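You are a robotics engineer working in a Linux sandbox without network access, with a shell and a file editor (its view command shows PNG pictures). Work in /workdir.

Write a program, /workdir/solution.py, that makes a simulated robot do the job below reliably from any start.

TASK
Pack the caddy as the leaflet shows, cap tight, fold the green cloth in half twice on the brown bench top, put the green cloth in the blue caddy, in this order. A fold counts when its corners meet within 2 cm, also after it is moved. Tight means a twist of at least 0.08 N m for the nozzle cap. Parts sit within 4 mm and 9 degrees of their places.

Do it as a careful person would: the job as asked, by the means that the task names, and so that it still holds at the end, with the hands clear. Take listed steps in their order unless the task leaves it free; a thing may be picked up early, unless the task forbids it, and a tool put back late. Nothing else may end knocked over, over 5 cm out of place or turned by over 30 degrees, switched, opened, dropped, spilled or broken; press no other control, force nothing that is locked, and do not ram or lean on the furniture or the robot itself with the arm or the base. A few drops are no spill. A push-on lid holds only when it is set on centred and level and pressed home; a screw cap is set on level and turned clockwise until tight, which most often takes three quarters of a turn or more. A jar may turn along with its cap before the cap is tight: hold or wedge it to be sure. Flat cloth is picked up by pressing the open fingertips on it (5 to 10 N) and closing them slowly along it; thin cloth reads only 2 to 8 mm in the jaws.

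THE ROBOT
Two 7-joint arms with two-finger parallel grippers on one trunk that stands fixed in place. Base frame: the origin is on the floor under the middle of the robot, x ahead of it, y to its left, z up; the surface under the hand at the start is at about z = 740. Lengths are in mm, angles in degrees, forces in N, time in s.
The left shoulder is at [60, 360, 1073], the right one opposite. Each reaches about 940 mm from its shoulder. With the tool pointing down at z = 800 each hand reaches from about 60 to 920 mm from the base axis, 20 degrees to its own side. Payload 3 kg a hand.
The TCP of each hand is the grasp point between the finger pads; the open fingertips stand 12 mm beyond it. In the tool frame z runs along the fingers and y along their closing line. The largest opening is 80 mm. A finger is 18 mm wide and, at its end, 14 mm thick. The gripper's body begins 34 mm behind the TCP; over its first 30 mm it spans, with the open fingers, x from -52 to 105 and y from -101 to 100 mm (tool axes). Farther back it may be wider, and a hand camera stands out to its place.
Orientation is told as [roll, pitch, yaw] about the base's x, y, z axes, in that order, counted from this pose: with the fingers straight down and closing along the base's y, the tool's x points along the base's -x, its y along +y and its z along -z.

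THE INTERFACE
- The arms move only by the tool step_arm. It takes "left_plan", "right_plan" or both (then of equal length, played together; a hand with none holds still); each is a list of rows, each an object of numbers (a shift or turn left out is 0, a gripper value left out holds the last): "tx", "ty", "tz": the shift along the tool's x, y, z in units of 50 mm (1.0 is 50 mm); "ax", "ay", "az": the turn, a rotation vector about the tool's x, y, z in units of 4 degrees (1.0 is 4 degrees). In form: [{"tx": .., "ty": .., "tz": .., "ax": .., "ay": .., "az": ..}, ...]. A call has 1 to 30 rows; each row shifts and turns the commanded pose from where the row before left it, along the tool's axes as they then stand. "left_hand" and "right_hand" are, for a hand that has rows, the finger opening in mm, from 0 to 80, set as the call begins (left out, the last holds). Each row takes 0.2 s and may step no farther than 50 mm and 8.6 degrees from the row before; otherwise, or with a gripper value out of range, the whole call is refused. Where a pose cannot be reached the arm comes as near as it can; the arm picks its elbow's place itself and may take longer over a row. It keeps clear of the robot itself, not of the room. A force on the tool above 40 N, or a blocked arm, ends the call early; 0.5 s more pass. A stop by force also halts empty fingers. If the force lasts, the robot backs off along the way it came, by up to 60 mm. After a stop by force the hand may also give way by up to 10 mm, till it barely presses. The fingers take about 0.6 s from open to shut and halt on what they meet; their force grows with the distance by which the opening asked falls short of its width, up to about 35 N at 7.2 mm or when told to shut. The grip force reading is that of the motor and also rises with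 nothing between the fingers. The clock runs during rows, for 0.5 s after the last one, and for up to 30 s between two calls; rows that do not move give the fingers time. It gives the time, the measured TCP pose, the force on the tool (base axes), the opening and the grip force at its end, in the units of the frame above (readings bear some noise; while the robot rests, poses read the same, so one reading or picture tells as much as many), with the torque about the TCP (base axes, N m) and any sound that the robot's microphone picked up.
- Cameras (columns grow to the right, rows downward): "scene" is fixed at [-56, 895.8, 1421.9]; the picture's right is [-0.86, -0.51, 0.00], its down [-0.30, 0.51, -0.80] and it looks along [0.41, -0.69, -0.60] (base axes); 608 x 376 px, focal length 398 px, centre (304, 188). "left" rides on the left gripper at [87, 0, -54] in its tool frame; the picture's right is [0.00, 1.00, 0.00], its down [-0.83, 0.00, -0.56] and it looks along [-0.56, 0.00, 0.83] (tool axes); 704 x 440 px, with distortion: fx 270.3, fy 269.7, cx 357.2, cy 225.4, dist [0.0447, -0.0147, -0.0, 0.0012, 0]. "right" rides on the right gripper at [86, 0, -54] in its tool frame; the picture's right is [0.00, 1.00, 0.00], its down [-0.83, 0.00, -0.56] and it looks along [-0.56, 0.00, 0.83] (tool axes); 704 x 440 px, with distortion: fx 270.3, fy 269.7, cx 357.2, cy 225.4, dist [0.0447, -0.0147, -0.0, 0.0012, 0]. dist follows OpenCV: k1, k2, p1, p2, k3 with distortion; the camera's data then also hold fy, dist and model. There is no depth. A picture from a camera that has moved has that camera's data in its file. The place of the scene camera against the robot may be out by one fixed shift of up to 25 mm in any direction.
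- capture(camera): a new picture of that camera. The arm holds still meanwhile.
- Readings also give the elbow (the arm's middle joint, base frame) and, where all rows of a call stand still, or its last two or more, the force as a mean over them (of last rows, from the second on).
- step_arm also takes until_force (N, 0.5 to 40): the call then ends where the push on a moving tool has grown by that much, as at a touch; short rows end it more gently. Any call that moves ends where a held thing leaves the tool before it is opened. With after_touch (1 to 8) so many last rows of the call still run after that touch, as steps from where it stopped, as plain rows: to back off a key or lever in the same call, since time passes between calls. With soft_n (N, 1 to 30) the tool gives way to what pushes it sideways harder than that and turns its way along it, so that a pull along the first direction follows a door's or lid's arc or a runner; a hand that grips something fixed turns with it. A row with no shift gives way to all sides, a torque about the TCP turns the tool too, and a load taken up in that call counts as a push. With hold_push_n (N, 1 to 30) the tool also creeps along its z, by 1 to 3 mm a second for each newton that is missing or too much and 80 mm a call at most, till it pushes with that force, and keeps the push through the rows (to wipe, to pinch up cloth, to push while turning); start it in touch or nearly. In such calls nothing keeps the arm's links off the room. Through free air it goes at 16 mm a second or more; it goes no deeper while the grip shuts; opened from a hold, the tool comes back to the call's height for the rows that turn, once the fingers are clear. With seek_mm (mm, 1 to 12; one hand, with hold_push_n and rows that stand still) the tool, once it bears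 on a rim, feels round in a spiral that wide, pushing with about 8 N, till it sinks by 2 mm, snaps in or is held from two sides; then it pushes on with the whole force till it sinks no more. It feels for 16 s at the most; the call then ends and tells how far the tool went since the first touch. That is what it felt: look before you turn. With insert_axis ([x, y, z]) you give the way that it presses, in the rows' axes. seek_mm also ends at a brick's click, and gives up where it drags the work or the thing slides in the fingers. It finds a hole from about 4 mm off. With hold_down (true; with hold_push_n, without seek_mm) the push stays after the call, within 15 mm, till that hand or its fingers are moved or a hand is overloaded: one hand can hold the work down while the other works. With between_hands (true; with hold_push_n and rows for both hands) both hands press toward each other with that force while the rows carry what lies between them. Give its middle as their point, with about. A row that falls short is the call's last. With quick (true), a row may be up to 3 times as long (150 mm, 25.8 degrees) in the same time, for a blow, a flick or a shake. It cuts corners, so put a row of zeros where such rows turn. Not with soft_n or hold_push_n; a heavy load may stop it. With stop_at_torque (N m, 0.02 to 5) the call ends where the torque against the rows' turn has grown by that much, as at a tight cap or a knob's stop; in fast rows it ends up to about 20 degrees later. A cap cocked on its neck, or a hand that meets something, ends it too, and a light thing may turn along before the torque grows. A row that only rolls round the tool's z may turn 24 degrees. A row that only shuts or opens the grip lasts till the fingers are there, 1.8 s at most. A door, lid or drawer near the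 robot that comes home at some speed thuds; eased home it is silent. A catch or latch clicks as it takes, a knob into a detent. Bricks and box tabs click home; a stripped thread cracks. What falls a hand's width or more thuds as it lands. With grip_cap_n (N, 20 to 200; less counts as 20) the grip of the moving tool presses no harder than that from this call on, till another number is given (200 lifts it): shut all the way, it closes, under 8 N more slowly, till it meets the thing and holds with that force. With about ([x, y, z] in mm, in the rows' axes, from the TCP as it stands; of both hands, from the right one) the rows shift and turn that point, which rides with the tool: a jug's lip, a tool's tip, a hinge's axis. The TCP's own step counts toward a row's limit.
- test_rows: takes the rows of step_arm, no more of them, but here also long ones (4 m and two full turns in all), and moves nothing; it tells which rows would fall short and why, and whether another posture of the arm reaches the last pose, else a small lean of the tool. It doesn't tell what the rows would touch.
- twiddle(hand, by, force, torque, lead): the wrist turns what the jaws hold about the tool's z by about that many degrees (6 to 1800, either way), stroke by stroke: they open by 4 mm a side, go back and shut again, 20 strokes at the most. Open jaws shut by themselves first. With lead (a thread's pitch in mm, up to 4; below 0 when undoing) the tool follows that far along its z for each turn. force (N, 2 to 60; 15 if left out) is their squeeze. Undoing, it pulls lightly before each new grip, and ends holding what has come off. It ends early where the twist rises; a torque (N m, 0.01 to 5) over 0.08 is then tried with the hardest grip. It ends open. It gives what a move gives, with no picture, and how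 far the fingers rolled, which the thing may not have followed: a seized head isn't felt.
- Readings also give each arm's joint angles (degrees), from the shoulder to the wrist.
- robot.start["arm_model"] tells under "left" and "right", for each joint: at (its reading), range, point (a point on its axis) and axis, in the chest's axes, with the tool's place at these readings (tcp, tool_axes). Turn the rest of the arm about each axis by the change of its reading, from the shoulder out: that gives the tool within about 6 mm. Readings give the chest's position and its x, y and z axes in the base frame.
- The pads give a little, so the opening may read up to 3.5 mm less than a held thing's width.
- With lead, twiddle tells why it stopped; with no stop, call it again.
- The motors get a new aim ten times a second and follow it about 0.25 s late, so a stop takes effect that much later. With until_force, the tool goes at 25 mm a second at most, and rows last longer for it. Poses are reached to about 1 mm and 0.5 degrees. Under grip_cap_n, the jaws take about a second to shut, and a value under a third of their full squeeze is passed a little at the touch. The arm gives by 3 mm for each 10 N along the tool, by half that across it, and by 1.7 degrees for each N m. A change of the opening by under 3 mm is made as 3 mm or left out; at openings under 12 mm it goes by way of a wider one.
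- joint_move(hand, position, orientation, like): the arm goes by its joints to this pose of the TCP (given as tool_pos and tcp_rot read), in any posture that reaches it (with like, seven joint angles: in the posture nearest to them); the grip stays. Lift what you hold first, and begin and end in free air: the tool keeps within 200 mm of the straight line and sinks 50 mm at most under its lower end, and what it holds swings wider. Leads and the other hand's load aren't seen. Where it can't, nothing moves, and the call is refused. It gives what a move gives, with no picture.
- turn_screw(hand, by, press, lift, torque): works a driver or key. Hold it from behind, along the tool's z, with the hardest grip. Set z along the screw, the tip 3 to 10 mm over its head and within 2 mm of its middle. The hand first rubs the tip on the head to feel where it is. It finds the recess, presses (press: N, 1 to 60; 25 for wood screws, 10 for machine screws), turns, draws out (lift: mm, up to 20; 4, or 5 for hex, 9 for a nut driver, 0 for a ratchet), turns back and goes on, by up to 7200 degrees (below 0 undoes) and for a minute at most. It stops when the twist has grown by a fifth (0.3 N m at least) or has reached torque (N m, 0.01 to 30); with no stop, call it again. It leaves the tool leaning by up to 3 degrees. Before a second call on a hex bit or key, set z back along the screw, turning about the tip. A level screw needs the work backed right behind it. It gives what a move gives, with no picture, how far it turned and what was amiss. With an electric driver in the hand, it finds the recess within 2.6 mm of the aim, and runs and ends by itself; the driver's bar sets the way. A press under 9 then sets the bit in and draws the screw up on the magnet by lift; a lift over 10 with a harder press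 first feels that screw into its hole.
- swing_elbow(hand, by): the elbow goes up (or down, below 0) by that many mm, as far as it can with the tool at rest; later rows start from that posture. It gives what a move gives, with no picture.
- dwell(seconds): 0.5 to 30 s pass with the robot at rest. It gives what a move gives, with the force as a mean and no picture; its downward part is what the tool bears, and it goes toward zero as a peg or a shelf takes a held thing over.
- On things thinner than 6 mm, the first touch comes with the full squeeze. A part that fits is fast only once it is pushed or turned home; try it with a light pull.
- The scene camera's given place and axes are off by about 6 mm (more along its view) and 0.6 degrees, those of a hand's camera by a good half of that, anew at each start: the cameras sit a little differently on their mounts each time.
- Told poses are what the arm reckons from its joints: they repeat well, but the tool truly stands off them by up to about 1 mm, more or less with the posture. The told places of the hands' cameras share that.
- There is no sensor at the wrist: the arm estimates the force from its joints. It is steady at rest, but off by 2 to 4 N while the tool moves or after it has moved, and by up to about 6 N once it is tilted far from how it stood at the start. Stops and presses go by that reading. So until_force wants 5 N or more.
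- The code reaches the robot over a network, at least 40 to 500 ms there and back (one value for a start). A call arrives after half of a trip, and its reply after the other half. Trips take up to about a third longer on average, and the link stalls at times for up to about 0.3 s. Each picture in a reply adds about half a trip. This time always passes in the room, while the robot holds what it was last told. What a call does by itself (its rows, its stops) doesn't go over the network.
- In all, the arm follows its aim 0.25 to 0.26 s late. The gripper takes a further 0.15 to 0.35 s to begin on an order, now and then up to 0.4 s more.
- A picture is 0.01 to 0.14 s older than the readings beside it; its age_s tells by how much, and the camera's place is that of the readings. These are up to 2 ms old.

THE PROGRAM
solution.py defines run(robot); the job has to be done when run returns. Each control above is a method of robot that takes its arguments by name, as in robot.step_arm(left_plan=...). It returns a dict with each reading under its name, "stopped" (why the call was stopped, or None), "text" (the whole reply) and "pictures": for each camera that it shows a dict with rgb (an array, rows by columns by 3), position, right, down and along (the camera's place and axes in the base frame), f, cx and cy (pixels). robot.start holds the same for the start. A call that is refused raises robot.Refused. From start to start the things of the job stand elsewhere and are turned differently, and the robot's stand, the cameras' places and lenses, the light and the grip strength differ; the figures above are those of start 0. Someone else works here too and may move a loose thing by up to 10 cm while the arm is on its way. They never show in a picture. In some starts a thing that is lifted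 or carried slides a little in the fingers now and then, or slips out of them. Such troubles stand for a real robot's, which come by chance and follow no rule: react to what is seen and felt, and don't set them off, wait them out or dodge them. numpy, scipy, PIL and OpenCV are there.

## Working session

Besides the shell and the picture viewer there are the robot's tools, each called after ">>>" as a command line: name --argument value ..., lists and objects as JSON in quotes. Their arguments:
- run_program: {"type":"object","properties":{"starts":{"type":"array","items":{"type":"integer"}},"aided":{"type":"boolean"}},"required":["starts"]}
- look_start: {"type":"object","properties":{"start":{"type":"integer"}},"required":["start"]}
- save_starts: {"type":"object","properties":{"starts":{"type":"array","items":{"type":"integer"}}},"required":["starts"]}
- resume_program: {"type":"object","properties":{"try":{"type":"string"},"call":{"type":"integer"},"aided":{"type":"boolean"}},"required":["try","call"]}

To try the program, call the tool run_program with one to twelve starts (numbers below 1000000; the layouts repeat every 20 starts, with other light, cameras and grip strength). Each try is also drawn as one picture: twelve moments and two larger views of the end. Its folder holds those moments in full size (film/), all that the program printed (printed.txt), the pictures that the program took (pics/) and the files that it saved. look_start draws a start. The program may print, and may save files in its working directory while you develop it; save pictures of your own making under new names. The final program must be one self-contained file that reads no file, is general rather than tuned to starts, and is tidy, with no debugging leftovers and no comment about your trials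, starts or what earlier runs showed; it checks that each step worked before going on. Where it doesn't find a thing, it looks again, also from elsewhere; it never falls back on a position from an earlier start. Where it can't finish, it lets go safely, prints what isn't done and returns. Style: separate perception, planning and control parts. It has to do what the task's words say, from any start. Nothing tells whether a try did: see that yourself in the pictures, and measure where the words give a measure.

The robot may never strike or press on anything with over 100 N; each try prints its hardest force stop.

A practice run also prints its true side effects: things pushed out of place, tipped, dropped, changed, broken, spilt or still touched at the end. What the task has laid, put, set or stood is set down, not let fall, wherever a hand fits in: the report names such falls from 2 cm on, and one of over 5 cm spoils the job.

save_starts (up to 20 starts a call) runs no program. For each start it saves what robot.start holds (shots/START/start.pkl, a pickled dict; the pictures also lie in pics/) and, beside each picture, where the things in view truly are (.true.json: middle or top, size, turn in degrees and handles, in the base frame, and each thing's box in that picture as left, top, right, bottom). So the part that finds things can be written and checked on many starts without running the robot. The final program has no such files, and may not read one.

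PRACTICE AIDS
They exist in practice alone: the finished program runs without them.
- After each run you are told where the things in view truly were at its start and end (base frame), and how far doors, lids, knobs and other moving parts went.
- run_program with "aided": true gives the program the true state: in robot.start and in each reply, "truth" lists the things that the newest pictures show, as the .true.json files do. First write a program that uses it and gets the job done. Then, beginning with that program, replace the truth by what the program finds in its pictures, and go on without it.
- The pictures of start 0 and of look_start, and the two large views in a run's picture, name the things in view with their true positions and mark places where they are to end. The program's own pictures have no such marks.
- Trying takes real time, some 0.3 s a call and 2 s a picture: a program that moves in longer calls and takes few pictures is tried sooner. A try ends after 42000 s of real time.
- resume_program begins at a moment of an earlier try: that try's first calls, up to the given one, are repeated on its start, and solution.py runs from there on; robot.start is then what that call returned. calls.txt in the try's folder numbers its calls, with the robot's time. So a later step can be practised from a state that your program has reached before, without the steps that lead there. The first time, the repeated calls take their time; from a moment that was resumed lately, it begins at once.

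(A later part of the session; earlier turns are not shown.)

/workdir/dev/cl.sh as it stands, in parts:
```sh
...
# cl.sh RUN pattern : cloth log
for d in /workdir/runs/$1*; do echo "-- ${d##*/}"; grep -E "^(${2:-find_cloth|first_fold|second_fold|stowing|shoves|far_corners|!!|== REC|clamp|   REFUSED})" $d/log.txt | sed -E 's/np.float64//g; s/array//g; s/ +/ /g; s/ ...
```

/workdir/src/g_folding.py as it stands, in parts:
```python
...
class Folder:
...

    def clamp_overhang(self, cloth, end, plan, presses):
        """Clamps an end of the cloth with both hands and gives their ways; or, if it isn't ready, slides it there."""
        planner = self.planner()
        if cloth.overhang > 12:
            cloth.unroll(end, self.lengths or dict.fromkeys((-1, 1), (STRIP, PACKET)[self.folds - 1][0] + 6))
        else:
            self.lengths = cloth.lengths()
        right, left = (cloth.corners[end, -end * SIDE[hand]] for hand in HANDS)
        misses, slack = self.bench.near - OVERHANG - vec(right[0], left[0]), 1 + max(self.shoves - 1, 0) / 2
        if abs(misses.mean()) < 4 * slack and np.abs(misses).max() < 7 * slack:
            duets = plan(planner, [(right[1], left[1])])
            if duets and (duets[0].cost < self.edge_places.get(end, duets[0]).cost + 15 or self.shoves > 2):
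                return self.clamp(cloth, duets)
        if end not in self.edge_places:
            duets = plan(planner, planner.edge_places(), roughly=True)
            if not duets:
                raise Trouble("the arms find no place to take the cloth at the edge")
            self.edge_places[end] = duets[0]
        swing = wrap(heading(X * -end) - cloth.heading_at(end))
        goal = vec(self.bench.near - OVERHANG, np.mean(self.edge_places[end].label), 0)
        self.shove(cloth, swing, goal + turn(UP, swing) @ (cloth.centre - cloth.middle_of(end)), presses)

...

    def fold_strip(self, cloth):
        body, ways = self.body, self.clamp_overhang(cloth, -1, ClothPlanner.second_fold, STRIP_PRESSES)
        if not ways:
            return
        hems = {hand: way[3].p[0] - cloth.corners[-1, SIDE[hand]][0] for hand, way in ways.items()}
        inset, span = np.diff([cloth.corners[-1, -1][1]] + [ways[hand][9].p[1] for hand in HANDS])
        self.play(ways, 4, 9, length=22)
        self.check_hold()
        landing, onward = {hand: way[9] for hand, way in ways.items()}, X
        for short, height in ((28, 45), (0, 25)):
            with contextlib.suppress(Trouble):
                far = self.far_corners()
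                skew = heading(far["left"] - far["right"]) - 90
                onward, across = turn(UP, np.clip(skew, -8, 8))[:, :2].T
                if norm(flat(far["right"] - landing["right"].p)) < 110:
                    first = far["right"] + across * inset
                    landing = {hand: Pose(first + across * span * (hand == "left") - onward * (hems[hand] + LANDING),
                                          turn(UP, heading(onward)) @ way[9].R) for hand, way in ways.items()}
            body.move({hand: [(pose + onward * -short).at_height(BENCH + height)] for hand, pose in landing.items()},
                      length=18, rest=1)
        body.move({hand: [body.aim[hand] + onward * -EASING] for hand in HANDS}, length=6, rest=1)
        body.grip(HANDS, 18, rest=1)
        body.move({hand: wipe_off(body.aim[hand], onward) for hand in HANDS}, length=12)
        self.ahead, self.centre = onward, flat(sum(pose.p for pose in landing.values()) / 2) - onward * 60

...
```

>>> run_program --starts '[600,607,614,603,564,569,570,566,585,592,595,597]' --aided true

```text
start 600: the program ran to its end; ended at 401 s after 151 calls; force stops 0; side effects: none; picture: runs/049_start600/film.png
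truly, at the start (base frame, mm): square bottle middle [740.0, -323.0, 795.0], turned -169.0 degrees; round brush middle [453.0, -270.0, 808.0], turned -90.0 degrees; flat pencil middle [407.0, -270.0, 806.0], turned -90.0 degrees; clamp pad middle [301.0, -324.0, 770.0], turned -11.0 degrees; clamp pad middle [603.0, -280.0, 770.0], turned -74.0 degrees; nozzle cap middle [601.0, -163.0, 755.0], turned -84.0 degrees; green cloth middle [484.0, 323.0, 741.0], its own corners [[299.0, 512.0, 741.0], [262.0, 192.0, 741.0], [662.0, 142.0, 741.0], [698.0, 461.0, 741.0]], 100% lying open; brown bench top top [595.0, 135.0, 740.0], turned -90.0 degrees; blue caddy top [420.0, -25.0, 746.0], turned -90.0 degrees; blue caddy middle [420.0, -60.0, 761.0], turned -90.0 degrees; tip block middle [562.0, -391.0, 760.0], turned -90.0 degrees; green rib middle [371.0, -372.0, 761.0], turned -90.0 degrees; leaflet middle [793.0, -25.0, 873.0], turned -90.0 degrees; black rib middle [366.0, -409.0, 761.0], turned -90.0 degrees; root block middle [578.0, -465.0, 757.0], turned -90.0 degrees; red rib middle [376.0, -446.0, 761.0], turned -90.0 degrees
truly, at the end (base frame, mm): square bottle middle [740.0, -323.0, 795.0], turned -169.0 degrees; round brush middle [453.0, -270.0, 808.0], turned -90.0 degrees; flat pencil middle [407.0, -270.0, 806.0], turned -90.0 degrees; clamp pad middle [301.0, -324.0, 770.0], turned -11.0 degrees; clamp pad middle [603.0, -280.0, 770.0], turned -74.0 degrees; nozzle cap middle [601.0, -163.0, 755.0], turned -84.0 degrees; green cloth middle [423.0, 386.0, 742.0], its own corners [[230.0, 294.0, 736.0], [234.0, 290.0, 739.0], [623.0, 322.0, 743.0], [616.0, 324.0, 741.0]], 51% lying open; brown bench top top [595.0, 135.0, 740.0], turned -90.0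 degrees; blue caddy top [420.0, -25.0, 746.0], turned -90.0 degrees; iron weight middle [355.0, 675.0, 770.0], turned -90.0 degrees; locating dowel middle [311.0, 770.0, 765.0], turned -90.0 degrees; star knob middle [455.0, 680.0, 750.0], turned -90.0 degrees; locating dowel middle [311.0, 815.0, 765.0], turned -90.0 degrees; star knob middle [455.0, 755.0, 750.0], turned -90.0 degrees; upright c-clamp middle [571.0, 648.0, 793.0], turned -90.0 degrees; clamp screw middle [587.0, 648.0, 831.0], turned -90.0 degrees
Cloth: the fingers did not close on the cloth's end
Cloth: the fingers did not close on the cloth's end
gave up

start 607: the program ran to its end; ended at 292 s after 119 calls; force stops 0; side effects: none; picture: runs/049_start607/film.png
truly, at the start (base frame, mm): square bottle middle [680.0, -424.0, 795.0], turned -179.0 degrees; round brush middle [503.0, -420.0, 808.0], turned -90.0 degrees; flat pencil middle [457.0, -420.0, 806.0], turned -90.0 degrees; clamp pad middle [312.0, -386.0, 770.0], turned -76.0 degrees; clamp pad middle [664.0, -269.0, 770.0], turned 138.0 degrees; nozzle cap middle [662.0, -332.0, 755.0], turned -161.0 degrees; green cloth middle [566.0, 160.0, 741.0], its own corners [[353.0, 316.0, 741.0], [369.0, -5.0, 741.0], [771.0, 10.0, 741.0], [755.0, 331.0, 741.0]], 100% lying open; brown bench top top [645.0, -15.0, 740.0], turned -90.0 degrees; blue caddy top [470.0, -175.0, 746.0], turned -90.0 degrees; blue caddy middle [470.0, -210.0, 761.0], turned -90.0 degrees; tip block middle [612.0, -541.0, 760.0], turned -90.0 degrees; green rib middle [421.0, -522.0, 761.0], turned -90.0 degrees; black rib middle [416.0, -559.0, 761.0], turned -90.0 degrees; red rib middle [426.0, -596.0, 761.0], turned -90.0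 degrees; root block middle [628.0, -615.0, 757.0], turned -90.0 degrees; leaflet middle [850.0, -230.0, 873.0], turned -89.0 degrees
truly, at the end (base frame, mm): square bottle middle [680.0, -424.0, 795.0], turned -179.0 degrees; round brush middle [503.0, -420.0, 808.0], turned -90.0 degrees; flat pencil middle [457.0, -420.0, 806.0], turned -90.0 degrees; clamp pad middle [312.0, -386.0, 770.0], turned -76.0 degrees; clamp pad middle [664.0, -269.0, 770.0], turned 138.0 degrees; nozzle cap middle [662.0, -332.0, 755.0], turned -161.0 degrees; green cloth middle [488.0, -158.0, 757.0], its own corners [[402.0, -111.0, 764.0], [388.0, -112.0, 771.0], [387.0, -91.0, 761.0], [384.0, -93.0, 747.0]], 25% lying open; brown bench top top [645.0, -15.0, 740.0], turned -90.0 degrees; blue caddy top [470.0, -175.0, 746.0], turned -90.0 degrees; clamp screw middle [637.0, 573.0, 831.0], turned -90.0 degrees; blue caddy middle [470.0, -210.0, 761.0], turned -90.0 degrees; star knob middle [505.0, 605.0, 750.0], turned -90.0 degrees; upright c-clamp middle [621.0, 573.0, 793.0], turned -90.0 degrees; hold-down bar middle [545.0, 693.0, 748.0], turned -90.0 degrees; clamp screw middle [637.0, 498.0, 831.0], turned -90.0 degrees; star knob middle [505.0, 530.0, 750.0], turned -90.0 degrees
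RESULT True 30.9

start 614: the program ran to its end; ended at 176 s after 79 calls; force stops 0; side effects: none; picture: runs/049_start614/film.png
truly, at the start (base frame, mm): square bottle middle [821.0, -323.0, 795.0], turned -71.0 degrees; round brush middle [653.0, -370.0, 808.0], turned -90.0 degrees; flat pencil middle [607.0, -370.0, 806.0], turned -90.0 degrees; clamp pad middle [641.0, -409.0, 770.0], turned 3.0 degrees; clamp pad middle [469.0, -349.0, 770.0], turned 117.0 degrees; nozzle cap middle [748.0, -378.0, 755.0], turned -21.0 degrees; green cloth middle [668.0, 198.0, 741.0], its own corners [[478.0, 382.0, 741.0], [449.0, 62.0, 741.0], [850.0, 21.0, 741.0], [879.0, 342.0, 741.0]], 100% lying open; brown bench top top [795.0, 35.0, 740.0], turned -90.0 degrees; blue caddy top [620.0, -125.0, 746.0], turned -90.0 degrees; green rib middle [571.0, -472.0, 761.0], turned -90.0 degrees; blue caddy middle [620.0, -160.0, 761.0], turned -90.0 degrees; black rib middle [566.0, -509.0, 761.0], turned -90.0 degrees; red rib middle [576.0, -546.0, 761.0], turned -90.0 degrees; tip block middle [762.0, -491.0, 760.0], turned -90.0 degrees; blue rib middle [569.0, -583.0, 761.0], turned -90.0 degrees; clamp screw middle [787.0, 548.0, 831.0], turned -90.0 degrees
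truly, at the end (base frame, mm): square bottle middle [821.0, -323.0, 795.0], turned -71.0 degrees; round brush middle [653.0, -370.0, 808.0], turned -90.0 degrees; flat pencil middle [607.0, -370.0, 806.0], turned -90.0 degrees; clamp pad middle [641.0, -409.0, 770.0], turned 3.0 degrees; clamp pad middle [469.0, -349.0, 770.0], turned 117.0 degrees; nozzle cap middle [748.0, -378.0, 755.0], turned -21.0 degrees; green cloth middle [690.0, 166.0, 745.0], its own corners [[793.0, 106.0, 746.0], [789.0, 97.0, 744.0], [785.0, 95.0, 743.0], [778.0, 95.0, 741.0]], 27% lying open; brown bench top top [795.0, 35.0, 740.0], turned -90.0 degrees; blue caddy top [620.0, -125.0, 746.0], turned -90.0 degrees; blue caddy middle [620.0, -160.0, 761.0], turned -90.0 degrees; green rib middle [571.0, -472.0, 761.0], turned -90.0 degrees; black rib middle [566.0, -509.0, 761.0], turned -90.0 degrees; red rib middle [576.0, -546.0, 761.0], turned -90.0 degrees; blue rib middle [569.0, -583.0, 761.0], turned -90.0 degrees; white rib middle [564.0, -620.0, 761.0], turned -90.0 degrees
Cloth: the arms find no place to take the cloth at the edge
Cloth: the arms find no place to take the cloth at the edge
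gave up

start 603: the program ran to its end; ended at 258 s after 96 calls; force stops 0; side effects: none; picture: runs/049_start603/film.png
truly, at the start (base frame, mm): square bottle middle [709.0, -182.0, 795.0], turned 178.0 degrees; round brush middle [553.0, -320.0, 808.0], turned -90.0 degrees; flat pencil middle [507.0, -320.0, 806.0], turned -90.0 degrees; clamp pad middle [523.0, -282.0, 770.0], turned 5.0 degrees; clamp pad middle [417.0, -320.0, 775.0], turned -90.0 degrees; nozzle cap middle [757.0, -294.0, 755.0], turned -111.0 degrees; green cloth middle [595.0, 295.0, 741.0], its own corners [[363.0, 421.0, 741.0], [421.0, 105.0, 741.0], [818.0, 174.0, 741.0], [759.0, 490.0, 741.0]], 100% lying open; brown bench top top [695.0, 85.0, 740.0], turned -90.0 degrees; blue caddy top [520.0, -75.0, 746.0], turned -90.0 degrees; blue caddy middle [520.0, -110.0, 761.0], turned -90.0 degrees; green rib middle [471.0, -422.0, 761.0], turned -90.0 degrees; black rib middle [466.0, -459.0, 761.0], turned -90.0 degrees; red rib middle [477.0, -496.0, 761.0], turned -90.0 degrees; tip block middle [663.0, -440.0, 760.0], turned -90.0 degrees; blue rib middle [469.0, -533.0, 761.0], turned -90.0 degrees; clamp screw middle [687.0, 598.0, 831.0], turned -90.0 degrees
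truly, at the end (base frame, mm): square bottle middle [709.0, -182.0, 795.0], turned 178.0 degrees; round brush middle [553.0, -320.0, 808.0], turned -90.0 degrees; flat pencil middle [507.0, -320.0, 806.0], turned -90.0 degrees; clamp pad middle [523.0, -282.0, 770.0], turned 5.0 degrees; clamp pad middle [417.0, -320.0, 775.0], turned -90.0 degrees; nozzle cap middle [757.0, -294.0, 755.0], turned -111.0 degrees; green cloth middle [523.0, -51.0, 754.0], its own corners [[451.0, 22.0, 774.0], [433.0, 10.0, 778.0], [428.0, 11.0, 771.0], [421.0, 6.0, 762.0]], 26% lying open; brown bench top top [695.0, 85.0, 740.0], turned -90.0 degrees; blue caddy top [520.0, -75.0, 746.0], turned -90.0 degrees; clamp screw middle [687.0, 673.0, 831.0], turned -90.0 degrees; clamp screw middle [687.0, 598.0, 831.0], turned -90.0 degrees; blue caddy middle [520.0, -110.0, 761.0], turned -90.0 degrees; star knob middle [555.0, 630.0, 750.0], turned -90.0 degrees; upright c-clamp middle [670.0, 673.0, 793.0], turned -90.0 degrees; upright c-clamp middle [670.0, 598.0, 793.0], turned -90.0 degrees; leaflet middle [913.0, -130.0, 873.0], turned -93.0 degrees
RESULT True 36.1

start 564: the program ran to its end; ended at 306 s after 118 calls; force stops 0; side effects: none; picture: runs/049_start564/film.png
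truly, at the start (base frame, mm): square bottle middle [689.0, -250.0, 795.0], turned 81.0 degrees; round brush middle [503.0, -370.0, 808.0], turned -90.0 degrees; flat pencil middle [457.0, -370.0, 806.0], turned -90.0 degrees; clamp pad middle [427.0, -416.0, 770.0], turned -167.0 degrees; clamp pad middle [551.0, -407.0, 770.0], turned -173.0 degrees; nozzle cap middle [646.0, -338.0, 755.0], turned 26.0 degrees; green cloth middle [557.0, 244.0, 741.0], its own corners [[375.0, 436.0, 741.0], [333.0, 118.0, 741.0], [731.0, 60.0, 741.0], [774.0, 379.0, 741.0]], 100% lying open; brown bench top top [645.0, 35.0, 740.0], turned -90.0 degrees; blue caddy top [470.0, -125.0, 746.0], turned -90.0 degrees; green rib middle [421.0, -472.0, 761.0], turned -90.0 degrees; black rib middle [416.0, -509.0, 761.0], turned -90.0 degrees; tip block middle [613.0, -490.0, 760.0], turned -90.0 degrees; red rib middle [427.0, -546.0, 761.0], turned -90.0 degrees; blue caddy middle [470.0, -160.0, 761.0], turned -90.0 degrees; blue rib middle [419.0, -583.0, 761.0], turned -90.0 degrees; root block middle [628.0, -565.0, 757.0], turned -90.0 degrees
truly, at the end (base frame, mm): square bottle middle [689.0, -250.0, 795.0], turned 81.0 degrees; round brush middle [503.0, -370.0, 808.0], turned -90.0 degrees; flat pencil middle [457.0, -370.0, 806.0], turned -90.0 degrees; clamp pad middle [427.0, -416.0, 770.0], turned -167.0 degrees; clamp pad middle [551.0, -407.0, 770.0], turned -173.0 degrees; nozzle cap middle [646.0, -338.0, 755.0], turned 26.0 degrees; green cloth middle [489.0, -97.0, 756.0], its own corners [[404.0, -35.0, 764.0], [396.0, -42.0, 775.0], [374.0, -38.0, 748.0], [375.0, -37.0, 747.0]], 26% lying open; brown bench top top [645.0, 35.0, 740.0], turned -90.0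 degrees; blue caddy top [470.0, -125.0, 746.0], turned -90.0 degrees; blue caddy middle [470.0, -160.0, 761.0], turned -90.0 degrees; clamp screw middle [637.0, 623.0, 831.0], turned -90.0 degrees; clamp screw middle [637.0, 548.0, 831.0], turned -90.0 degrees; upright c-clamp middle [620.0, 623.0, 793.0], turned -90.0 degrees; star knob middle [505.0, 655.0, 750.0], turned -90.0 degrees; star knob middle [505.0, 580.0, 750.0], turned -90.0 degrees; iron weight middle [405.0, 575.0, 770.0], turned -90.0 degrees
Cloth: the arms find no way to slide the cloth
Cloth: the arms find no way to slide the cloth
gave up

start 569: the program ran to its end; ended at 291 s after 121 calls; force stops 0; side effects: none; picture: runs/049_start569/film.png
truly, at the start (base frame, mm): square bottle middle [748.0, -346.0, 795.0], turned 155.0 degrees; round brush middle [553.0, -420.0, 808.0], turned -90.0 degrees; flat pencil middle [507.0, -420.0, 806.0], turned -90.0 degrees; clamp pad middle [674.0, -438.0, 770.0], turned 41.0 degrees; clamp pad middle [361.0, -397.0, 770.0], turned 22.0 degrees; nozzle cap middle [616.0, -399.0, 755.0], turned -90.0 degrees; green cloth middle [574.0, 139.0, 741.0], its own corners [[383.0, 322.0, 741.0], [356.0, 2.0, 741.0], [757.0, -37.0, 741.0], [784.0, 284.0, 741.0]], 100% lying open; brown bench top top [695.0, -15.0, 740.0], turned -90.0 degrees; blue caddy top [520.0, -175.0, 746.0], turned -90.0 degrees; blue caddy middle [520.0, -210.0, 761.0], turned -90.0 degrees; tip block middle [663.0, -540.0, 760.0], turned -90.0 degrees; green rib middle [471.0, -522.0, 761.0], turned -90.0 degrees; black rib middle [466.0, -559.0, 761.0], turned -90.0 degrees; red rib middle [477.0, -596.0, 761.0], turned -90.0 degrees; root block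 middle [678.0, -615.0, 757.0], turned -90.0 degrees; blue rib middle [469.0, -633.0, 761.0], turned -90.0 degrees
truly, at the end (base frame, mm): square bottle middle [748.0, -346.0, 795.0], turned 155.0 degrees; round brush middle [553.0, -420.0, 808.0], turned -90.0 degrees; flat pencil middle [507.0, -420.0, 806.0], turned -90.0 degrees; clamp pad middle [674.0, -438.0, 770.0], turned 41.0 degrees; clamp pad middle [361.0, -397.0, 770.0], turned 22.0 degrees; nozzle cap middle [616.0, -399.0, 755.0], turned -90.0 degrees; green cloth middle [555.0, -131.0, 759.0], its own corners [[614.0, 7.0, 741.0], [452.0, -76.0, 759.0], [429.0, -82.0, 749.0], [427.0, -83.0, 747.0]], 33% lying open; brown bench top top [695.0, -15.0, 740.0], turned -90.0 degrees; blue caddy top [520.0, -175.0, 746.0], turned -90.0 degrees; blue caddy middle [520.0, -210.0, 761.0], turned -90.0 degrees; clamp screw middle [687.0, 573.0, 831.0], turned -90.0 degrees; star knob middle [555.0, 605.0, 750.0], turned -90.0 degrees; hold-down bar middle [595.0, 693.0, 748.0], turned -90.0 degrees; long door block middle [411.0, 765.0, 746.0], turned -90.0 degrees; iron weight middle [455.0, 525.0, 770.0], turned -90.0 degrees; upright c-clamp middle [670.0, 573.0, 793.0], turned -90.0 degrees
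Cloth: the cloth does not lie flat
Cloth: the arms find no way to slide the cloth
gave up

start 570: the program ran to its end; ended at 301 s after 125 calls; force stops 0; side effects: none; picture: runs/049_start570/film.png
truly, at the start (base frame, mm): square bottle middle [793.0, -409.0, 795.0], turned -164.0 degrees; round brush middle [603.0, -420.0, 808.0], turned -90.0 degrees; flat pencil middle [557.0, -420.0, 806.0], turned -90.0 degrees; clamp pad middle [431.0, -381.0, 770.0], turned 11.0 degrees; clamp pad middle [415.0, -442.0, 770.0], turned -144.0 degrees; nozzle cap middle [712.0, -468.0, 755.0], turned 66.0 degrees; green cloth middle [608.0, 156.0, 741.0], its own corners [[399.0, 318.0, 741.0], [406.0, -4.0, 741.0], [809.0, 1.0, 741.0], [801.0, 322.0, 741.0]], 100% lying open; brown bench top top [745.0, -15.0, 740.0], turned -90.0 degrees; blue caddy top [570.0, -175.0, 746.0], turned -90.0 degrees; white rib middle [514.0, -670.0, 761.0], turned -90.0 degrees; yellow rib middle [524.0, -707.0, 761.0], turned -90.0 degrees; blue rib middle [519.0, -633.0, 761.0], turned -90.0 degrees; red rib middle [526.0, -596.0, 761.0], turned -90.0 degrees; black rib middle [516.0, -559.0, 761.0], turned -90.0 degrees; main spar middle [445.0, -950.0, 758.0], turned -90.0 degrees; green rib middle [521.0, -522.0, 761.0], turned -90.0 degrees
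truly, at the end (base frame, mm): square bottle middle [793.0, -409.0, 795.0], turned -164.0 degrees; round brush middle [603.0, -420.0, 808.0], turned -90.0 degrees; flat pencil middle [557.0, -420.0, 806.0], turned -90.0 degrees; clamp pad middle [431.0, -381.0, 770.0], turned 11.0 degrees; clamp pad middle [415.0, -442.0, 770.0], turned -144.0 degrees; nozzle cap middle [712.0, -468.0, 755.0], turned 66.0 degrees; green cloth middle [572.0, -153.0, 751.0], its own corners [[493.0, -85.0, 753.0], [484.0, -83.0, 752.0], [463.0, -81.0, 749.0], [463.0, -79.0, 747.0]], 28% lying open; brown bench top top [745.0, -15.0, 740.0], turned -90.0 degrees; blue caddy top [570.0, -175.0, 746.0], turned -90.0 degrees; blue caddy middle [570.0, -210.0, 761.0], turned -90.0 degrees; iron weight middle [505.0, 525.0, 770.0], turned -90.0 degrees; star knob middle [605.0, 605.0, 750.0], turned -90.0 degrees; clamp screw middle [737.0, 573.0, 831.0], turned -90.0 degrees; star knob middle [605.0, 530.0, 750.0], turned -90.0 degrees; upright c-clamp middle [721.0, 573.0, 793.0], turned -90.0 degrees; clamp screw middle [737.0, 498.0, 831.0], turned -90.0 degrees
Cloth: the arms find no place to take the cloth at the edge
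RESULT True 31.2

start 566: the program ran to its end; ended at 289 s after 117 calls; force stops 0; side effects: none; picture: runs/049_start566/film.png
truly, at the start (base frame, mm): square bottle middle [671.0, -266.0, 795.0], turned 62.0 degrees; round brush middle [553.0, -270.0, 808.0], turned -90.0 degrees; flat pencil middle [507.0, -270.0, 806.0], turned -90.0 degrees; clamp pad middle [760.0, -288.0, 770.0], turned -23.0 degrees; clamp pad middle [562.0, -349.0, 746.0], turned 22.0 degrees; nozzle cap middle [749.0, -201.0, 755.0], turned -135.0 degrees; green cloth middle [571.0, 364.0, 741.0], its own corners [[387.0, 553.0, 741.0], [349.0, 234.0, 741.0], [748.0, 182.0, 741.0], [786.0, 502.0, 741.0]], 100% lying open; brown bench top top [695.0, 135.0, 740.0], turned -90.0 degrees; blue caddy top [520.0, -25.0, 746.0], turned -90.0 degrees; blue caddy middle [520.0, -60.0, 761.0], turned -90.0 degrees; green rib middle [471.0, -372.0, 761.0], turned -90.0 degrees; tip block middle [662.0, -391.0, 760.0], turned -90.0 degrees; black rib middle [466.0, -409.0, 761.0], turned -90.0 degrees; red rib middle [476.0, -446.0, 761.0], turned -90.0 degrees; blue rib middle [469.0, -483.0, 761.0], turned -90.0 degrees; root block middle [678.0, -465.0, 757.0], turned -90.0 degrees
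truly, at the end (base frame, mm): square bottle middle [671.0, -266.0, 795.0], turned 62.0 degrees; round brush middle [553.0, -270.0, 808.0], turned -90.0 degrees; flat pencil middle [507.0, -270.0, 806.0], turned -90.0 degrees; clamp pad middle [760.0, -288.0, 770.0], turned -23.0 degrees; clamp pad middle [562.0, -349.0, 746.0], turned 22.0 degrees; nozzle cap middle [749.0, -201.0, 755.0], turned -135.0 degrees; green cloth middle [494.0, -7.0, 752.0], its own corners [[415.0, 65.0, 753.0], [406.0, 62.0, 753.0], [396.0, 69.0, 761.0], [396.0, 68.0, 759.0]], 27% lying open; brown bench top top [695.0, 135.0, 740.0], turned -90.0 degrees; blue caddy top [520.0, -25.0, 746.0], turned -90.0 degrees; blue caddy middle [520.0, -60.0, 761.0], turned -90.0 degrees; clamp screw middle [687.0, 648.0, 831.0], turned -90.0 degrees; clamp screw middle [687.0, 723.0, 831.0], turned -90.0 degrees; upright c-clamp middle [671.0, 648.0, 793.0], turned -90.0 degrees; upright c-clamp middle [671.0, 723.0, 793.0], turned -90.0 degrees; hold-down bar middle [595.0, 843.0, 748.0], turned -90.0 degrees; green rib middle [471.0, -372.0, 761.0], turned -90.0 degrees
RESULT True 21.0

start 585: the program ran to its end; ended at 299 s after 109 calls; force stops 0; side effects: none; picture: runs/049_start585/film.png
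truly, at the start (base frame, mm): square bottle middle [686.0, -365.0, 795.0], turned -167.0 degrees; round brush middle [553.0, -370.0, 808.0], turned -90.0 degrees; flat pencil middle [507.0, -370.0, 806.0], turned -90.0 degrees; clamp pad middle [735.0, -254.0, 770.0], turned 56.0 degrees; clamp pad middle [360.0, -321.0, 770.0], turned -119.0 degrees; nozzle cap middle [609.0, -365.0, 755.0], turned -21.0 degrees; green cloth middle [602.0, 249.0, 741.0], its own corners [[360.0, 354.0, 741.0], [446.0, 44.0, 741.0], [835.0, 148.0, 741.0], [748.0, 458.0, 741.0]], 100% lying open; brown bench top top [695.0, 35.0, 740.0], turned -90.0 degrees; blue caddy top [520.0, -125.0, 746.0], turned -90.0 degrees; green rib middle [471.0, -472.0, 761.0], turned -90.0 degrees; black rib middle [466.0, -509.0, 761.0], turned -90.0 degrees; tip block middle [662.0, -491.0, 760.0], turned -90.0 degrees; blue caddy middle [520.0, -160.0, 761.0], turned -90.0 degrees; red rib middle [476.0, -546.0, 761.0], turned -90.0 degrees; blue rib middle [469.0, -583.0, 761.0], turned -90.0 degrees; root block middle [678.0, -565.0, 757.0], turned -90.0 degrees
truly, at the end (base frame, mm): square bottle middle [686.0, -365.0, 795.0], turned -167.0 degrees; round brush middle [553.0, -370.0, 808.0], turned -90.0 degrees; flat pencil middle [507.0, -370.0, 806.0], turned -90.0 degrees; clamp pad middle [735.0, -254.0, 770.0], turned 56.0 degrees; clamp pad middle [360.0, -321.0, 770.0], turned -119.0 degrees; green cloth middle [529.0, -124.0, 754.0], its own corners [[448.0, -32.0, 751.0], [432.0, -35.0, 751.0], [429.0, -35.0, 747.0], [495.0, -138.0, 747.0]], 26% lying open; brown bench top top [695.0, 35.0, 740.0], turned -90.0 degrees; blue caddy top [520.0, -125.0, 746.0], turned -90.0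 degrees; clamp screw middle [687.0, 623.0, 831.0], turned -90.0 degrees; blue caddy middle [520.0, -160.0, 761.0], turned -90.0 degrees; iron weight middle [455.0, 575.0, 770.0], turned -90.0 degrees; clamp screw middle [687.0, 548.0, 831.0], turned -90.0 degrees; upright c-clamp middle [671.0, 623.0, 793.0], turned -90.0 degrees; star knob middle [555.0, 580.0, 750.0], turned -90.0 degrees; upright c-clamp middle [671.0, 548.0, 793.0], turned -90.0 degrees; green rib middle [471.0, -472.0, 761.0], turned -90.0 degrees
RESULT True 122.3

start 592: the program ran to its end; ended at 261 s after 106 calls; force stops 0; side effects: none; picture: runs/049_start592/film.png
truly, at the start (base frame, mm): square bottle middle [652.0, -299.0, 795.0], turned 121.0 degrees; round brush middle [503.0, -320.0, 808.0], turned -90.0 degrees; flat pencil middle [457.0, -320.0, 806.0], turned -90.0 degrees; clamp pad middle [412.0, -320.0, 775.0], turned -90.0 degrees; clamp pad middle [367.0, -320.0, 775.0], turned -90.0 degrees; nozzle cap middle [657.0, -205.0, 755.0], turned -156.0 degrees; green cloth middle [537.0, 325.0, 741.0], its own corners [[353.0, 515.0, 741.0], [314.0, 196.0, 741.0], [713.0, 143.0, 741.0], [752.0, 462.0, 741.0]], 100% lying open; brown bench top top [645.0, 85.0, 740.0], turned -90.0 degrees; blue caddy top [470.0, -75.0, 746.0], turned -90.0 degrees; green rib middle [421.0, -422.0, 761.0], turned -90.0 degrees; blue caddy middle [470.0, -110.0, 761.0], turned -90.0 degrees; black rib middle [416.0, -459.0, 761.0], turned -90.0 degrees; red rib middle [427.0, -496.0, 761.0], turned -90.0 degrees; tip block middle [613.0, -440.0, 760.0], turned -90.0 degrees; blue rib middle [419.0, -533.0, 761.0], turned -90.0 degrees; root block middle [628.0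, -515.0, 757.0], turned -90.0 degrees
truly, at the end (base frame, mm): square bottle middle [652.0, -299.0, 795.0], turned 121.0 degrees; round brush middle [503.0, -320.0, 808.0], turned -90.0 degrees; flat pencil middle [457.0, -320.0, 806.0], turned -90.0 degrees; clamp pad middle [412.0, -320.0, 775.0], turned -90.0 degrees; clamp pad middle [367.0, -320.0, 775.0], turned -90.0 degrees; nozzle cap middle [657.0, -205.0, 755.0], turned -156.0 degrees; green cloth middle [476.0, -52.0, 751.0], its own corners [[391.0, 19.0, 756.0], [378.0, 19.0, 750.0], [376.0, 21.0, 748.0], [372.0, 19.0, 747.0]], 27% lying open; brown bench top top [645.0, 85.0, 740.0], turned -90.0 degrees; blue caddy top [470.0, -75.0, 746.0], turned -90.0 degrees; clamp screw middle [637.0, 673.0, 831.0], turned -90.0 degrees; clamp screw middle [637.0, 598.0, 831.0], turned -90.0 degrees; upright c-clamp middle [620.0, 673.0, 793.0], turned -90.0 degrees; blue caddy middle [470.0, -110.0, 761.0], turned -90.0 degrees; star knob middle [505.0, 705.0, 750.0], turned -90.0 degrees; upright c-clamp middle [620.0, 598.0, 793.0], turned -90.0 degrees; star knob middle [505.0, 630.0, 750.0], turned -90.0 degrees
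RESULT True 21.0

start 595: the program ran to its end; ended at 233 s after 105 calls; force stops 0; side effects: none; picture: runs/049_start595/film.png
truly, at the start (base frame, mm): square bottle middle [729.0, -273.0, 795.0], turned 113.0 degrees; round brush middle [603.0, -270.0, 808.0], turned -90.0 degrees; flat pencil middle [557.0, -270.0, 806.0], turned -90.0 degrees; clamp pad middle [422.0, -254.0, 770.0], turned -122.0 degrees; clamp pad middle [461.0, -320.0, 770.0], turned -52.0 degrees; nozzle cap middle [793.0, -132.0, 755.0], turned 25.0 degrees; green cloth middle [622.0, 318.0, 741.0], its own corners [[439.0, 509.0, 741.0], [398.0, 190.0, 741.0], [797.0, 135.0, 741.0], [838.0, 454.0, 741.0]], 100% lying open; brown bench top top [745.0, 135.0, 740.0], turned -90.0 degrees; blue caddy top [570.0, -25.0, 746.0], turned -90.0 degrees; green rib middle [521.0, -372.0, 761.0], turned -90.0 degrees; black rib middle [516.0, -409.0, 761.0], turned -90.0 degrees; blue caddy middle [570.0, -60.0, 761.0], turned -90.0 degrees; red rib middle [527.0, -446.0, 761.0], turned -90.0 degrees; blue rib middle [519.0, -483.0, 761.0], turned -90.0 degrees; tip block middle [713.0, -390.0, 760.0], turned -90.0 degrees; white rib middle [514.0, -520.0, 761.0], turned -90.0 degrees
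truly, at the end (base frame, mm): square bottle middle [729.0, -273.0, 795.0], turned 113.0 degrees; round brush middle [603.0, -270.0, 808.0], turned -90.0 degrees; flat pencil middle [557.0, -270.0, 806.0], turned -90.0 degrees; clamp pad middle [422.0, -254.0, 770.0], turned -122.0 degrees; clamp pad middle [461.0, -320.0, 770.0], turned -52.0 degrees; nozzle cap middle [793.0, -132.0, 755.0], turned 25.0 degrees; green cloth middle [571.0, -17.0, 752.0], its own corners [[494.0, 53.0, 755.0], [475.0, 52.0, 753.0], [476.0, 57.0, 748.0], [472.0, 56.0, 747.0]], 28% lying open; brown bench top top [745.0, 135.0, 740.0], turned -90.0 degrees; blue caddy top [570.0, -25.0, 746.0], turned -90.0 degrees; iron weight middle [505.0, 675.0, 770.0], turned -90.0 degrees; blue caddy middle [570.0, -60.0, 761.0], turned -90.0 degrees; star knob middle [605.0, 680.0, 750.0], turned -90.0 degrees; clamp screw middle [737.0, 723.0, 831.0], turned -90.0 degrees; clamp screw middle [737.0, 648.0, 831.0], turned -90.0 degrees; upright c-clamp middle [720.0, 723.0, 793.0], turned -90.0 degrees; upright c-clamp middle [720.0, 648.0, 793.0], turned -90.0 degrees
RESULT True 23.6

start 597: the program ran to its end; ended at 265 s after 120 calls; force stops 0; side effects: none; picture: runs/049_start597/film.png
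truly, at the start (base frame, mm): square bottle middle [722.0, -429.0, 795.0], turned 172.0 degrees; round brush middle [553.0, -420.0, 808.0], turned -90.0 degrees; flat pencil middle [507.0, -420.0, 806.0], turned -90.0 degrees; clamp pad middle [462.0, -420.0, 775.0], turned -90.0 degrees; clamp pad middle [534.0, -463.0, 770.0], turned -143.0 degrees; nozzle cap middle [638.0, -417.0, 755.0], turned -26.0 degrees; green cloth middle [573.0, 176.0, 741.0], its own corners [[393.0, 370.0, 741.0], [347.0, 52.0, 741.0], [745.0, -10.0, 741.0], [791.0, 308.0, 741.0]], 100% lying open; brown bench top top [695.0, -15.0, 740.0], turned -90.0 degrees; blue caddy top [520.0, -175.0, 746.0], turned -90.0 degrees; green rib middle [471.0, -522.0, 761.0], turned -90.0 degrees; black rib middle [466.0, -559.0, 761.0], turned -90.0 degrees; blue caddy middle [520.0, -210.0, 761.0], turned -90.0 degrees; red rib middle [477.0, -596.0, 761.0], turned -90.0 degrees; tip block middle [663.0, -540.0, 760.0], turned -90.0 degrees; blue rib middle [469.0, -633.0, 761.0], turned -90.0 degrees; root block middle [678.0, -615.0, 757.0], turned -90.0 degrees
truly, at the end (base frame, mm): square bottle middle [722.0, -429.0, 795.0], turned 172.0 degrees; round brush middle [553.0, -420.0, 808.0], turned -90.0 degrees; flat pencil middle [507.0, -420.0, 806.0], turned -90.0 degrees; clamp pad middle [462.0, -420.0, 775.0], turned -90.0 degrees; clamp pad middle [534.0, -463.0, 770.0], turned -143.0 degrees; nozzle cap middle [638.0, -417.0, 755.0], turned -26.0 degrees; green cloth middle [521.0, -168.0, 753.0], its own corners [[445.0, -96.0, 754.0], [428.0, -97.0, 752.0], [425.0, -90.0, 748.0], [429.0, -89.0, 747.0]], 27% lying open; brown bench top top [695.0, -15.0, 740.0], turned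 -90.0 degrees; blue caddy top [520.0, -175.0, 746.0], turned -90.0 degrees; locating dowel middle [411.0, 620.0, 765.0], turned -90.0 degrees; blue caddy middle [520.0, -210.0, 761.0], turned -90.0 degrees; long door block middle [411.0, 765.0, 746.0], turned -90.0 degrees; iron weight middle [455.0, 525.0, 770.0], turned -90.0 degrees; bearer middle [411.0, 910.0, 750.0], turned 0.0 degrees; leaflet middle [898.0, -191.0, 873.0], turned -88.0 degrees; green rib middle [471.0, -522.0, 761.0], turned -90.0 degrees
RESULT True 21.7
```

```bash
cd /workdir; for s in 607 614 603 564 569 570 566 585 592 595 597; do echo "-- $s"; grep -E "^(ST|clamp w)" runs/049_start$s/log.txt | sed -E 's/ST //; s/, /,/g; s/ own.*//; s/fold_strip/fs/; s/clamp_overhang/co/; s/L1 //' | awk '{k=$1; if (k!=p) print; else last=$0; p=k}' | grep -vE "^(variant|shove>withdraw|co>shove \[.*XX|clamp>play|fs>play|recover)" | cut -c1-90 | tr '\n' '|' | sed 's/|/ | /g'; echo; done
```

```text
-- 607
clamp w [2.2,2.5] | step>fs [636,228,741] [[7,-3,2],[-54,12,45],[-54,24,52]] 83.4 | fs>grip [627,221,741] [[6,-4,2],[-31,20,24],[-30,27,31]] 55.7 | step>fs [627,221,741] [[6,-4,2],[20,13,1],[12,20,7]] 25.2 | co>shove [627,221,741] [[6,-4,2],[20,13,1],[12,20,7]] 25.2 | shove>touch_down [627,221,741] [[7,-4,2],[20,13,1],[13,20,7]] 25.2 | co>shove [480,400,741] [[-7,1,2],[-14,-19,1],[-4,-24,8]] 25.9 | co>shove [481,400,741] [[-8,1,2],[-15,-19,2],[-5,-24,7]] 25.7 | shove>touch_down [481,400,741] [[-8,2,2],[-15,-18,2],[-6,-23,7]] 25.6 | co>shove [282,404,739] [[-7,2,0],[-14,-19,-3],[-6,-23,7]] 26.0 | clamp>grip [283,400,752] [[-7,3,2],[-16,-16,-5],[-6,-20,-5]] 24.1 | clamp w [2.5,3.7] | stow>play [562,-95,1002] [[1,0,6],[1,-21,7],[1,-21,-3]] 22.8 | stow>grip [409,-97,778] [[2,1,6],[1,-19,7],[2,-19,-4]] 22.4 | stow>play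 [384,-93,747] [[3,2,14],[4,-19,24],[18,-18,17]] 30.9 | 
-- 614
clamp w [2.8,2.8] | step>fs [765,90,741] [[6,1,2],[-63,10,49],[-64,20,52]] 88.1 | fs>grip [776,95,741] [[8,0,2],[-51,0,26],[-57,6,40]] 75.5 | step>fs [778,95,741] [[7,0,2],[11,2,3],[15,11,5]] 19.3 | 
-- 603
clamp w [2.8,2.6] | step>fs [688,187,741] [[4,-2,2],[-56,13,54],[-57,20,58]] 85.7 | fs>grip [692,193,741] [[4,-2,2],[-37,4,32],[-43,1,30]] 54.8 | step>fs [692,193,741] [[4,-2,2],[5,2,3],[-13,0,9]] 19.1 | co>shove [692,193,741] [[4,-2,2],[5,2,3],[-13,0,9]] 19.1 | shove>touch_down [692,193,741] [[4,-3,2],[5,2,3],[-12,0,5]] 17.2 | co>shove [321,353,731] [[-4,3,0],[-4,-2,3],[11,1,15]] 21.3 | clamp>grip [319,350,750] [[-4,2,2],[-4,-2,2],[13,2,3]] 17.5 | clamp w [3.4,4.4] | stow>play [611,0,1011] [[1,2,3],[2,-2,1],[2,12,-10]] 17.8 | stow>grip [455,2,795] [[2,3,2],[4,3,2],[8,14,-12]] 20.1 | stow>play [421,6,762] [[7,5,9],[12,4,16],[30,16,12]] 36.1 | 
-- 564
clamp w [2.7,2.7] | step>fs [642,245,741] [[7,1,1],[-62,7,41],[-63,12,45]] 83.4 | fs>grip [652,242,741] [[7,1,1],[-48,8,21],[-50,9,26]] 62.8 | step>fs [652,242,741] [[7,1,1],[4,11,3],[-12,7,6]] 20.5 | co>shove [652,242,741] [[7,1,1],[4,11,3],[-12,7,6]] 20.5 | shove>touch_down [652,242,741] [[7,1,1],[4,10,3],[-12,7,7]] 20.8 | co>shove [472,432,741] [[-7,-1,1],[-4,-11,3],[11,-7,7]] 19.9 | co>shove [472,432,741] [[-7,-2,1],[-4,-11,3],[11,-7,6]] 19.3 | shove>touch_down [472,432,741] [[-7,-2,1],[-4,-11,3],[11,-7,6]] 19.3 | co>shove [277,430,736] [[-6,-1,-1],[-4,-11,4],[10,-7,11]] 20.9 | clamp>grip [277,427,753] [[-8,-1,1],[-4,-10,-1],[9,-6,0]] 17.7 | clamp w [2.7,4.3] | stow>play [564,-45,1018] [[2,-4,4],[3,-10,-2],[3,1,-11]] 15.8 | stow>grip [412,-42,790] [[2,-2,4],[4,-5,-1],[3,4,-12]] 17.1 | stow>play [375,-37,747] [[-1,-1,1],[21,-5,28],[29,2,17]] 35.4 | 
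-- 569
clamp w [2.6,2.6] | step>fs [687,131,741] [[5,-1,2],[-71,13,55],[-71,23,59]] 98.0 | fs>grip [702,136,741] [[6,-1,2],[-57,-1,28],[-58,2,37]] 73.0 | step>fs [702,136,741] [[6,-2,2],[-1,3,3],[-11,7,6]] 19.6 | co>shove [702,136,741] [[6,-2,2],[-1,3,3],[-11,7,6]] 19.6 | shove>touch_down [701,135,741] [[6,-1,2],[0,4,3],[-9,8,5]] 17.7 | co>shove [326,355,735] [[-5,1,0],[0,-3,8],[8,-7,11]] 18.8 | co>shove [326,355,735] [[-4,1,-1],[0,-3,8],[8,-7,11]] 18.8 | shove>touch_down [326,355,735] [[-5,1,-1],[0,-3,8],[8,-7,11]] 19.4 | co>shove [327,358,735] [[-4,2,0],[1,-3,8],[8,-7,11]] 18.6 | clamp>grip [328,355,754] [[-5,2,2],[1,-2,1],[7,-5,2]] 13.9 | clamp w [3.1,3.3] | 
-- 570
clamp w [2.6,2.6] | step>fs [704,143,741] [[6,1,2],[-71,13,53],[-71,23,58]] 97.7 | fs>grip [722,152,741] [[6,1,2],[-62,3,32],[-63,6,45]] 81.5 | step>fs [722,152,741] [[6,1,2],[-1,6,3],[-6,11,5]] 15.9 | co>shove [722,152,741] [[6,1,2],[-1,6,3],[-6,11,5]] 15.9 | shove>touch_down [722,151,741] [[6,2,2],[-1,7,3],[-5,11,5]] 14.5 | co>shove [381,401,737] [[-6,0,-1],[-1,-7,6],[1,-12,8]] 16.6 | co>shove [380,401,736] [[-5,0,0],[-1,-7,7],[1,-12,9]] 16.2 | shove>touch_down [380,401,736] [[-5,0,0],[-1,-7,7],[1,-12,9]] 16.2 | co>shove [374,402,733] [[-6,-1,-2],[-2,-7,6],[0,-12,10]] 17.3 | clamp>grip [372,399,752] [[-7,-1,1],[-1,-6,0],[1,-10,-1]] 12.2 | clamp w [3.6,4.3] | stow>play [661,-94,1012] [[0,-3,4],[1,-4,-4],[2,-6,-8]] 12.5 | stow>grip [509,-88,796] [[2,2,4],[3,2,-8],[5,0,-11]] 15.4 | stow>play [463,-79,747] [[0,-2,2],[21,-4,5],[30,-6,6]] 31.2 | 
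-- 566
clamp w [2.6,2.6] | step>fs [691,191,741] [[5,-1,2],[-68,14,54],[-68,23,58]] 95.1 | fs>grip [709,190,741] [[5,-3,2],[-60,14,34],[-62,21,43]] 82.1 | step>fs [709,190,741] [[5,-3,2],[6,4,3],[-2,7,7]] 13.2 | co>shove [709,190,741] [[5,-3,2],[6,4,3],[-2,7,7]] 13.2 | shove>touch_down [709,189,741] [[5,-2,2],[6,5,3],[-2,8,6]] 12.8 | co>shove [325,356,734] [[-5,2,-1],[-5,-5,6],[2,-6,11]] 16.0 | co>shove [325,356,734] [[-4,2,-1],[-5,-5,6],[2,-6,11]] 15.6 | shove>touch_down [325,356,735] [[-5,2,-1],[-5,-4,6],[2,-6,10]] 15.3 | co>shove [323,361,733] [[-4,2,0],[-5,-4,7],[2,-6,11]] 14.9 | clamp>grip [322,357,752] [[-5,2,2],[-5,-4,1],[2,-5,1]] 9.9 | clamp w [3.9,4.2] | stow>play [613,54,1014] [[0,0,4],[1,-4,1],[2,-1,-5]] 9.3 | stow>grip [464,65,784] [[2,2,1],[4,-2,-1],[2,0,-10]] 11.2 | stow>play [396,68,759] [[0,1,2],[10,-6,-6],[19,-3,-6]] 21.0 | 
-- 585
clamp w [2.8,2.8] | step>fs [684,176,741] [[5,-2,2],[-59,18,61],[-60,28,64]] 94.7 | fs>grip [684,177,741] [[4,-4,2],[-47,17,42],[-51,22,49]] 76.9 | step>fs [685,177,741] [[4,-4,1],[20,0,9],[11,0,8]] 21.9 | co>shove [685,177,741] [[4,-4,1],[20,0,9],[11,0,8]] 21.9 | shove>touch_down [685,177,741] [[4,-4,1],[20,0,9],[12,0,8]] 21.9 | co>shove [338,344,741] [[-4,4,1],[-20,0,8],[-11,0,7]] 21.5 | co>shove [338,344,741] [[-4,4,1],[-20,0,7],[-11,0,7]] 21.2 | shove>touch_down [338,344,741] [[-4,4,1],[-20,0,8],[-11,0,7]] 21.5 | co>shove [337,346,740] [[-5,4,2],[-21,0,8],[-12,0,7]] 22.5 | clamp>grip [337,347,741] [[-4,1,13],[-20,-1,13],[-11,-2,14]] 23.9 | clamp w [4.5,3.5] | 
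-- 592
clamp w [2.4,2.4] | step>fs [642,234,741] [[5,-3,2],[-56,8,55],[-57,17,59]] 86.6 | fs>grip [660,243,741] [[6,-3,2],[-46,-7,32],[-55,-6,37]] 70.4 | step>fs [661,243,741] [[5,-3,2],[11,1,3],[1,2,6]] 11.4 | co>shove [661,243,741] [[5,-3,2],[11,1,3],[1,2,6]] 11.4 | shove>touch_down [661,243,741] [[5,-3,2],[12,1,3],[1,2,6]] 12.4 | co>shove [474,425,741] [[-5,5,2],[-12,1,3],[-2,-1,6]] 12.4 | co>shove [474,426,741] [[-5,4,2],[-12,1,3],[-3,-2,5]] 12.4 | shove>touch_down [474,426,741] [[-5,4,2],[-12,1,3],[-3,-2,5]] 12.4 | co>shove [280,429,736] [[-4,4,1],[-11,1,0],[-4,-2,8]] 11.0 | clamp>grip [280,426,752] [[-5,4,2],[-12,2,2],[-5,-1,2]] 12.3 | clamp w [4.0,4.0] | stow>play [562,2,1015] [[0,2,5],[1,-3,9],[2,-1,1]] 9.5 | stow>grip [411,11,786] [[2,3,4],[5,0,7],[5,4,-3]] 10.8 | stow>play [372,19,747] [[4,2,1],[6,0,3],[19,0,9]] 21.0 | 
-- 595
clamp w [2.6,2.6] | step>fs [690,169,741] [[13,3,1],[-48,28,53],[-49,39,53]] 88.6 | fs>grip [705,169,741] [[12,0,0],[-37,17,38],[-37,27,38]] 67.6 | step>fs [707,169,741] [[12,0,0],[18,10,9],[5,7,7]] 22.5 | co>shove [707,169,741] [[12,0,0],[18,10,9],[5,7,7]] 22.5 | shove>touch_down [707,169,741] [[12,0,0],[18,10,9],[5,6,7]] 22.5 | co>shove [390,413,741] [[-11,0,-2],[-18,-9,7],[-5,-7,7]] 21.3 | co>shove [390,413,741] [[-12,0,-2],[-19,-9,6],[-6,-7,6]] 21.9 | shove>touch_down [390,413,741] [[-12,0,-2],[-18,-9,6],[-6,-7,6]] 21.0 | co>shove [383,413,737] [[-11,-1,-5],[-19,-9,2],[-7,-7,10]] 21.1 | clamp>grip [382,407,752] [[-14,0,0],[-19,-7,-1],[-7,-5,1]] 20.3 | clamp w [4.2,4.2] | stow>play [664,55,1003] [[1,-6,10],[2,-16,11],[3,-6,2]] 19.5 | stow>grip [509,54,778] [[3,1,5],[5,-3,8],[4,0,-8]] 16.3 | stow>play [472,56,747] [[4,1,1],[3,-4,6],[22,-3,8]] 23.6 | 
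-- 597
clamp w [2.8,2.4] | step>fs [674,160,741] [[14,1,1],[-56,29,55],[-56,42,57]] 98.6 | fs>grip [682,159,741] [[14,0,0],[-50,36,43],[-52,41,39]] 86.9 | step>fs [683,158,741] [[13,1,0],[21,13,4],[6,14,5]] 25.0 | co>shove [683,158,741] [[13,1,0],[21,13,4],[6,14,5]] 25.0 | shove>touch_down [683,158,741] [[13,1,0],[21,12,4],[7,14,5]] 24.5 | co>shove [336,361,740] [[-13,-2,-2],[-19,-14,1],[-4,-12,4]] 23.6 | co>shove [336,361,740] [[-13,-2,-2],[-19,-14,1],[-4,-12,4]] 23.6 | shove>touch_down [336,361,740] [[-13,-2,-2],[-19,-14,1],[-4,-12,4]] 23.6 | co>shove [330,367,734] [[-10,-3,-7],[-19,-14,-1],[-5,-12,7]] 23.6 | clamp>grip [329,363,753] [[-14,-2,0],[-19,-11,-2],[-5,-10,-1]] 22.0 | clamp w [4.2,4.2] | stow>play [612,-89,1004] [[1,-6,13],[2,-16,12],[3,-9,0]] 20.1 | stow>grip [456,-90,778] [[2,-6,10],[6,-11,9],[6,-9,-5]] 15.8 | stow>play [429,-89,747] [[-4,-1,1],[-1,-8,5],[16,-7,7]] 21.7 | 
```

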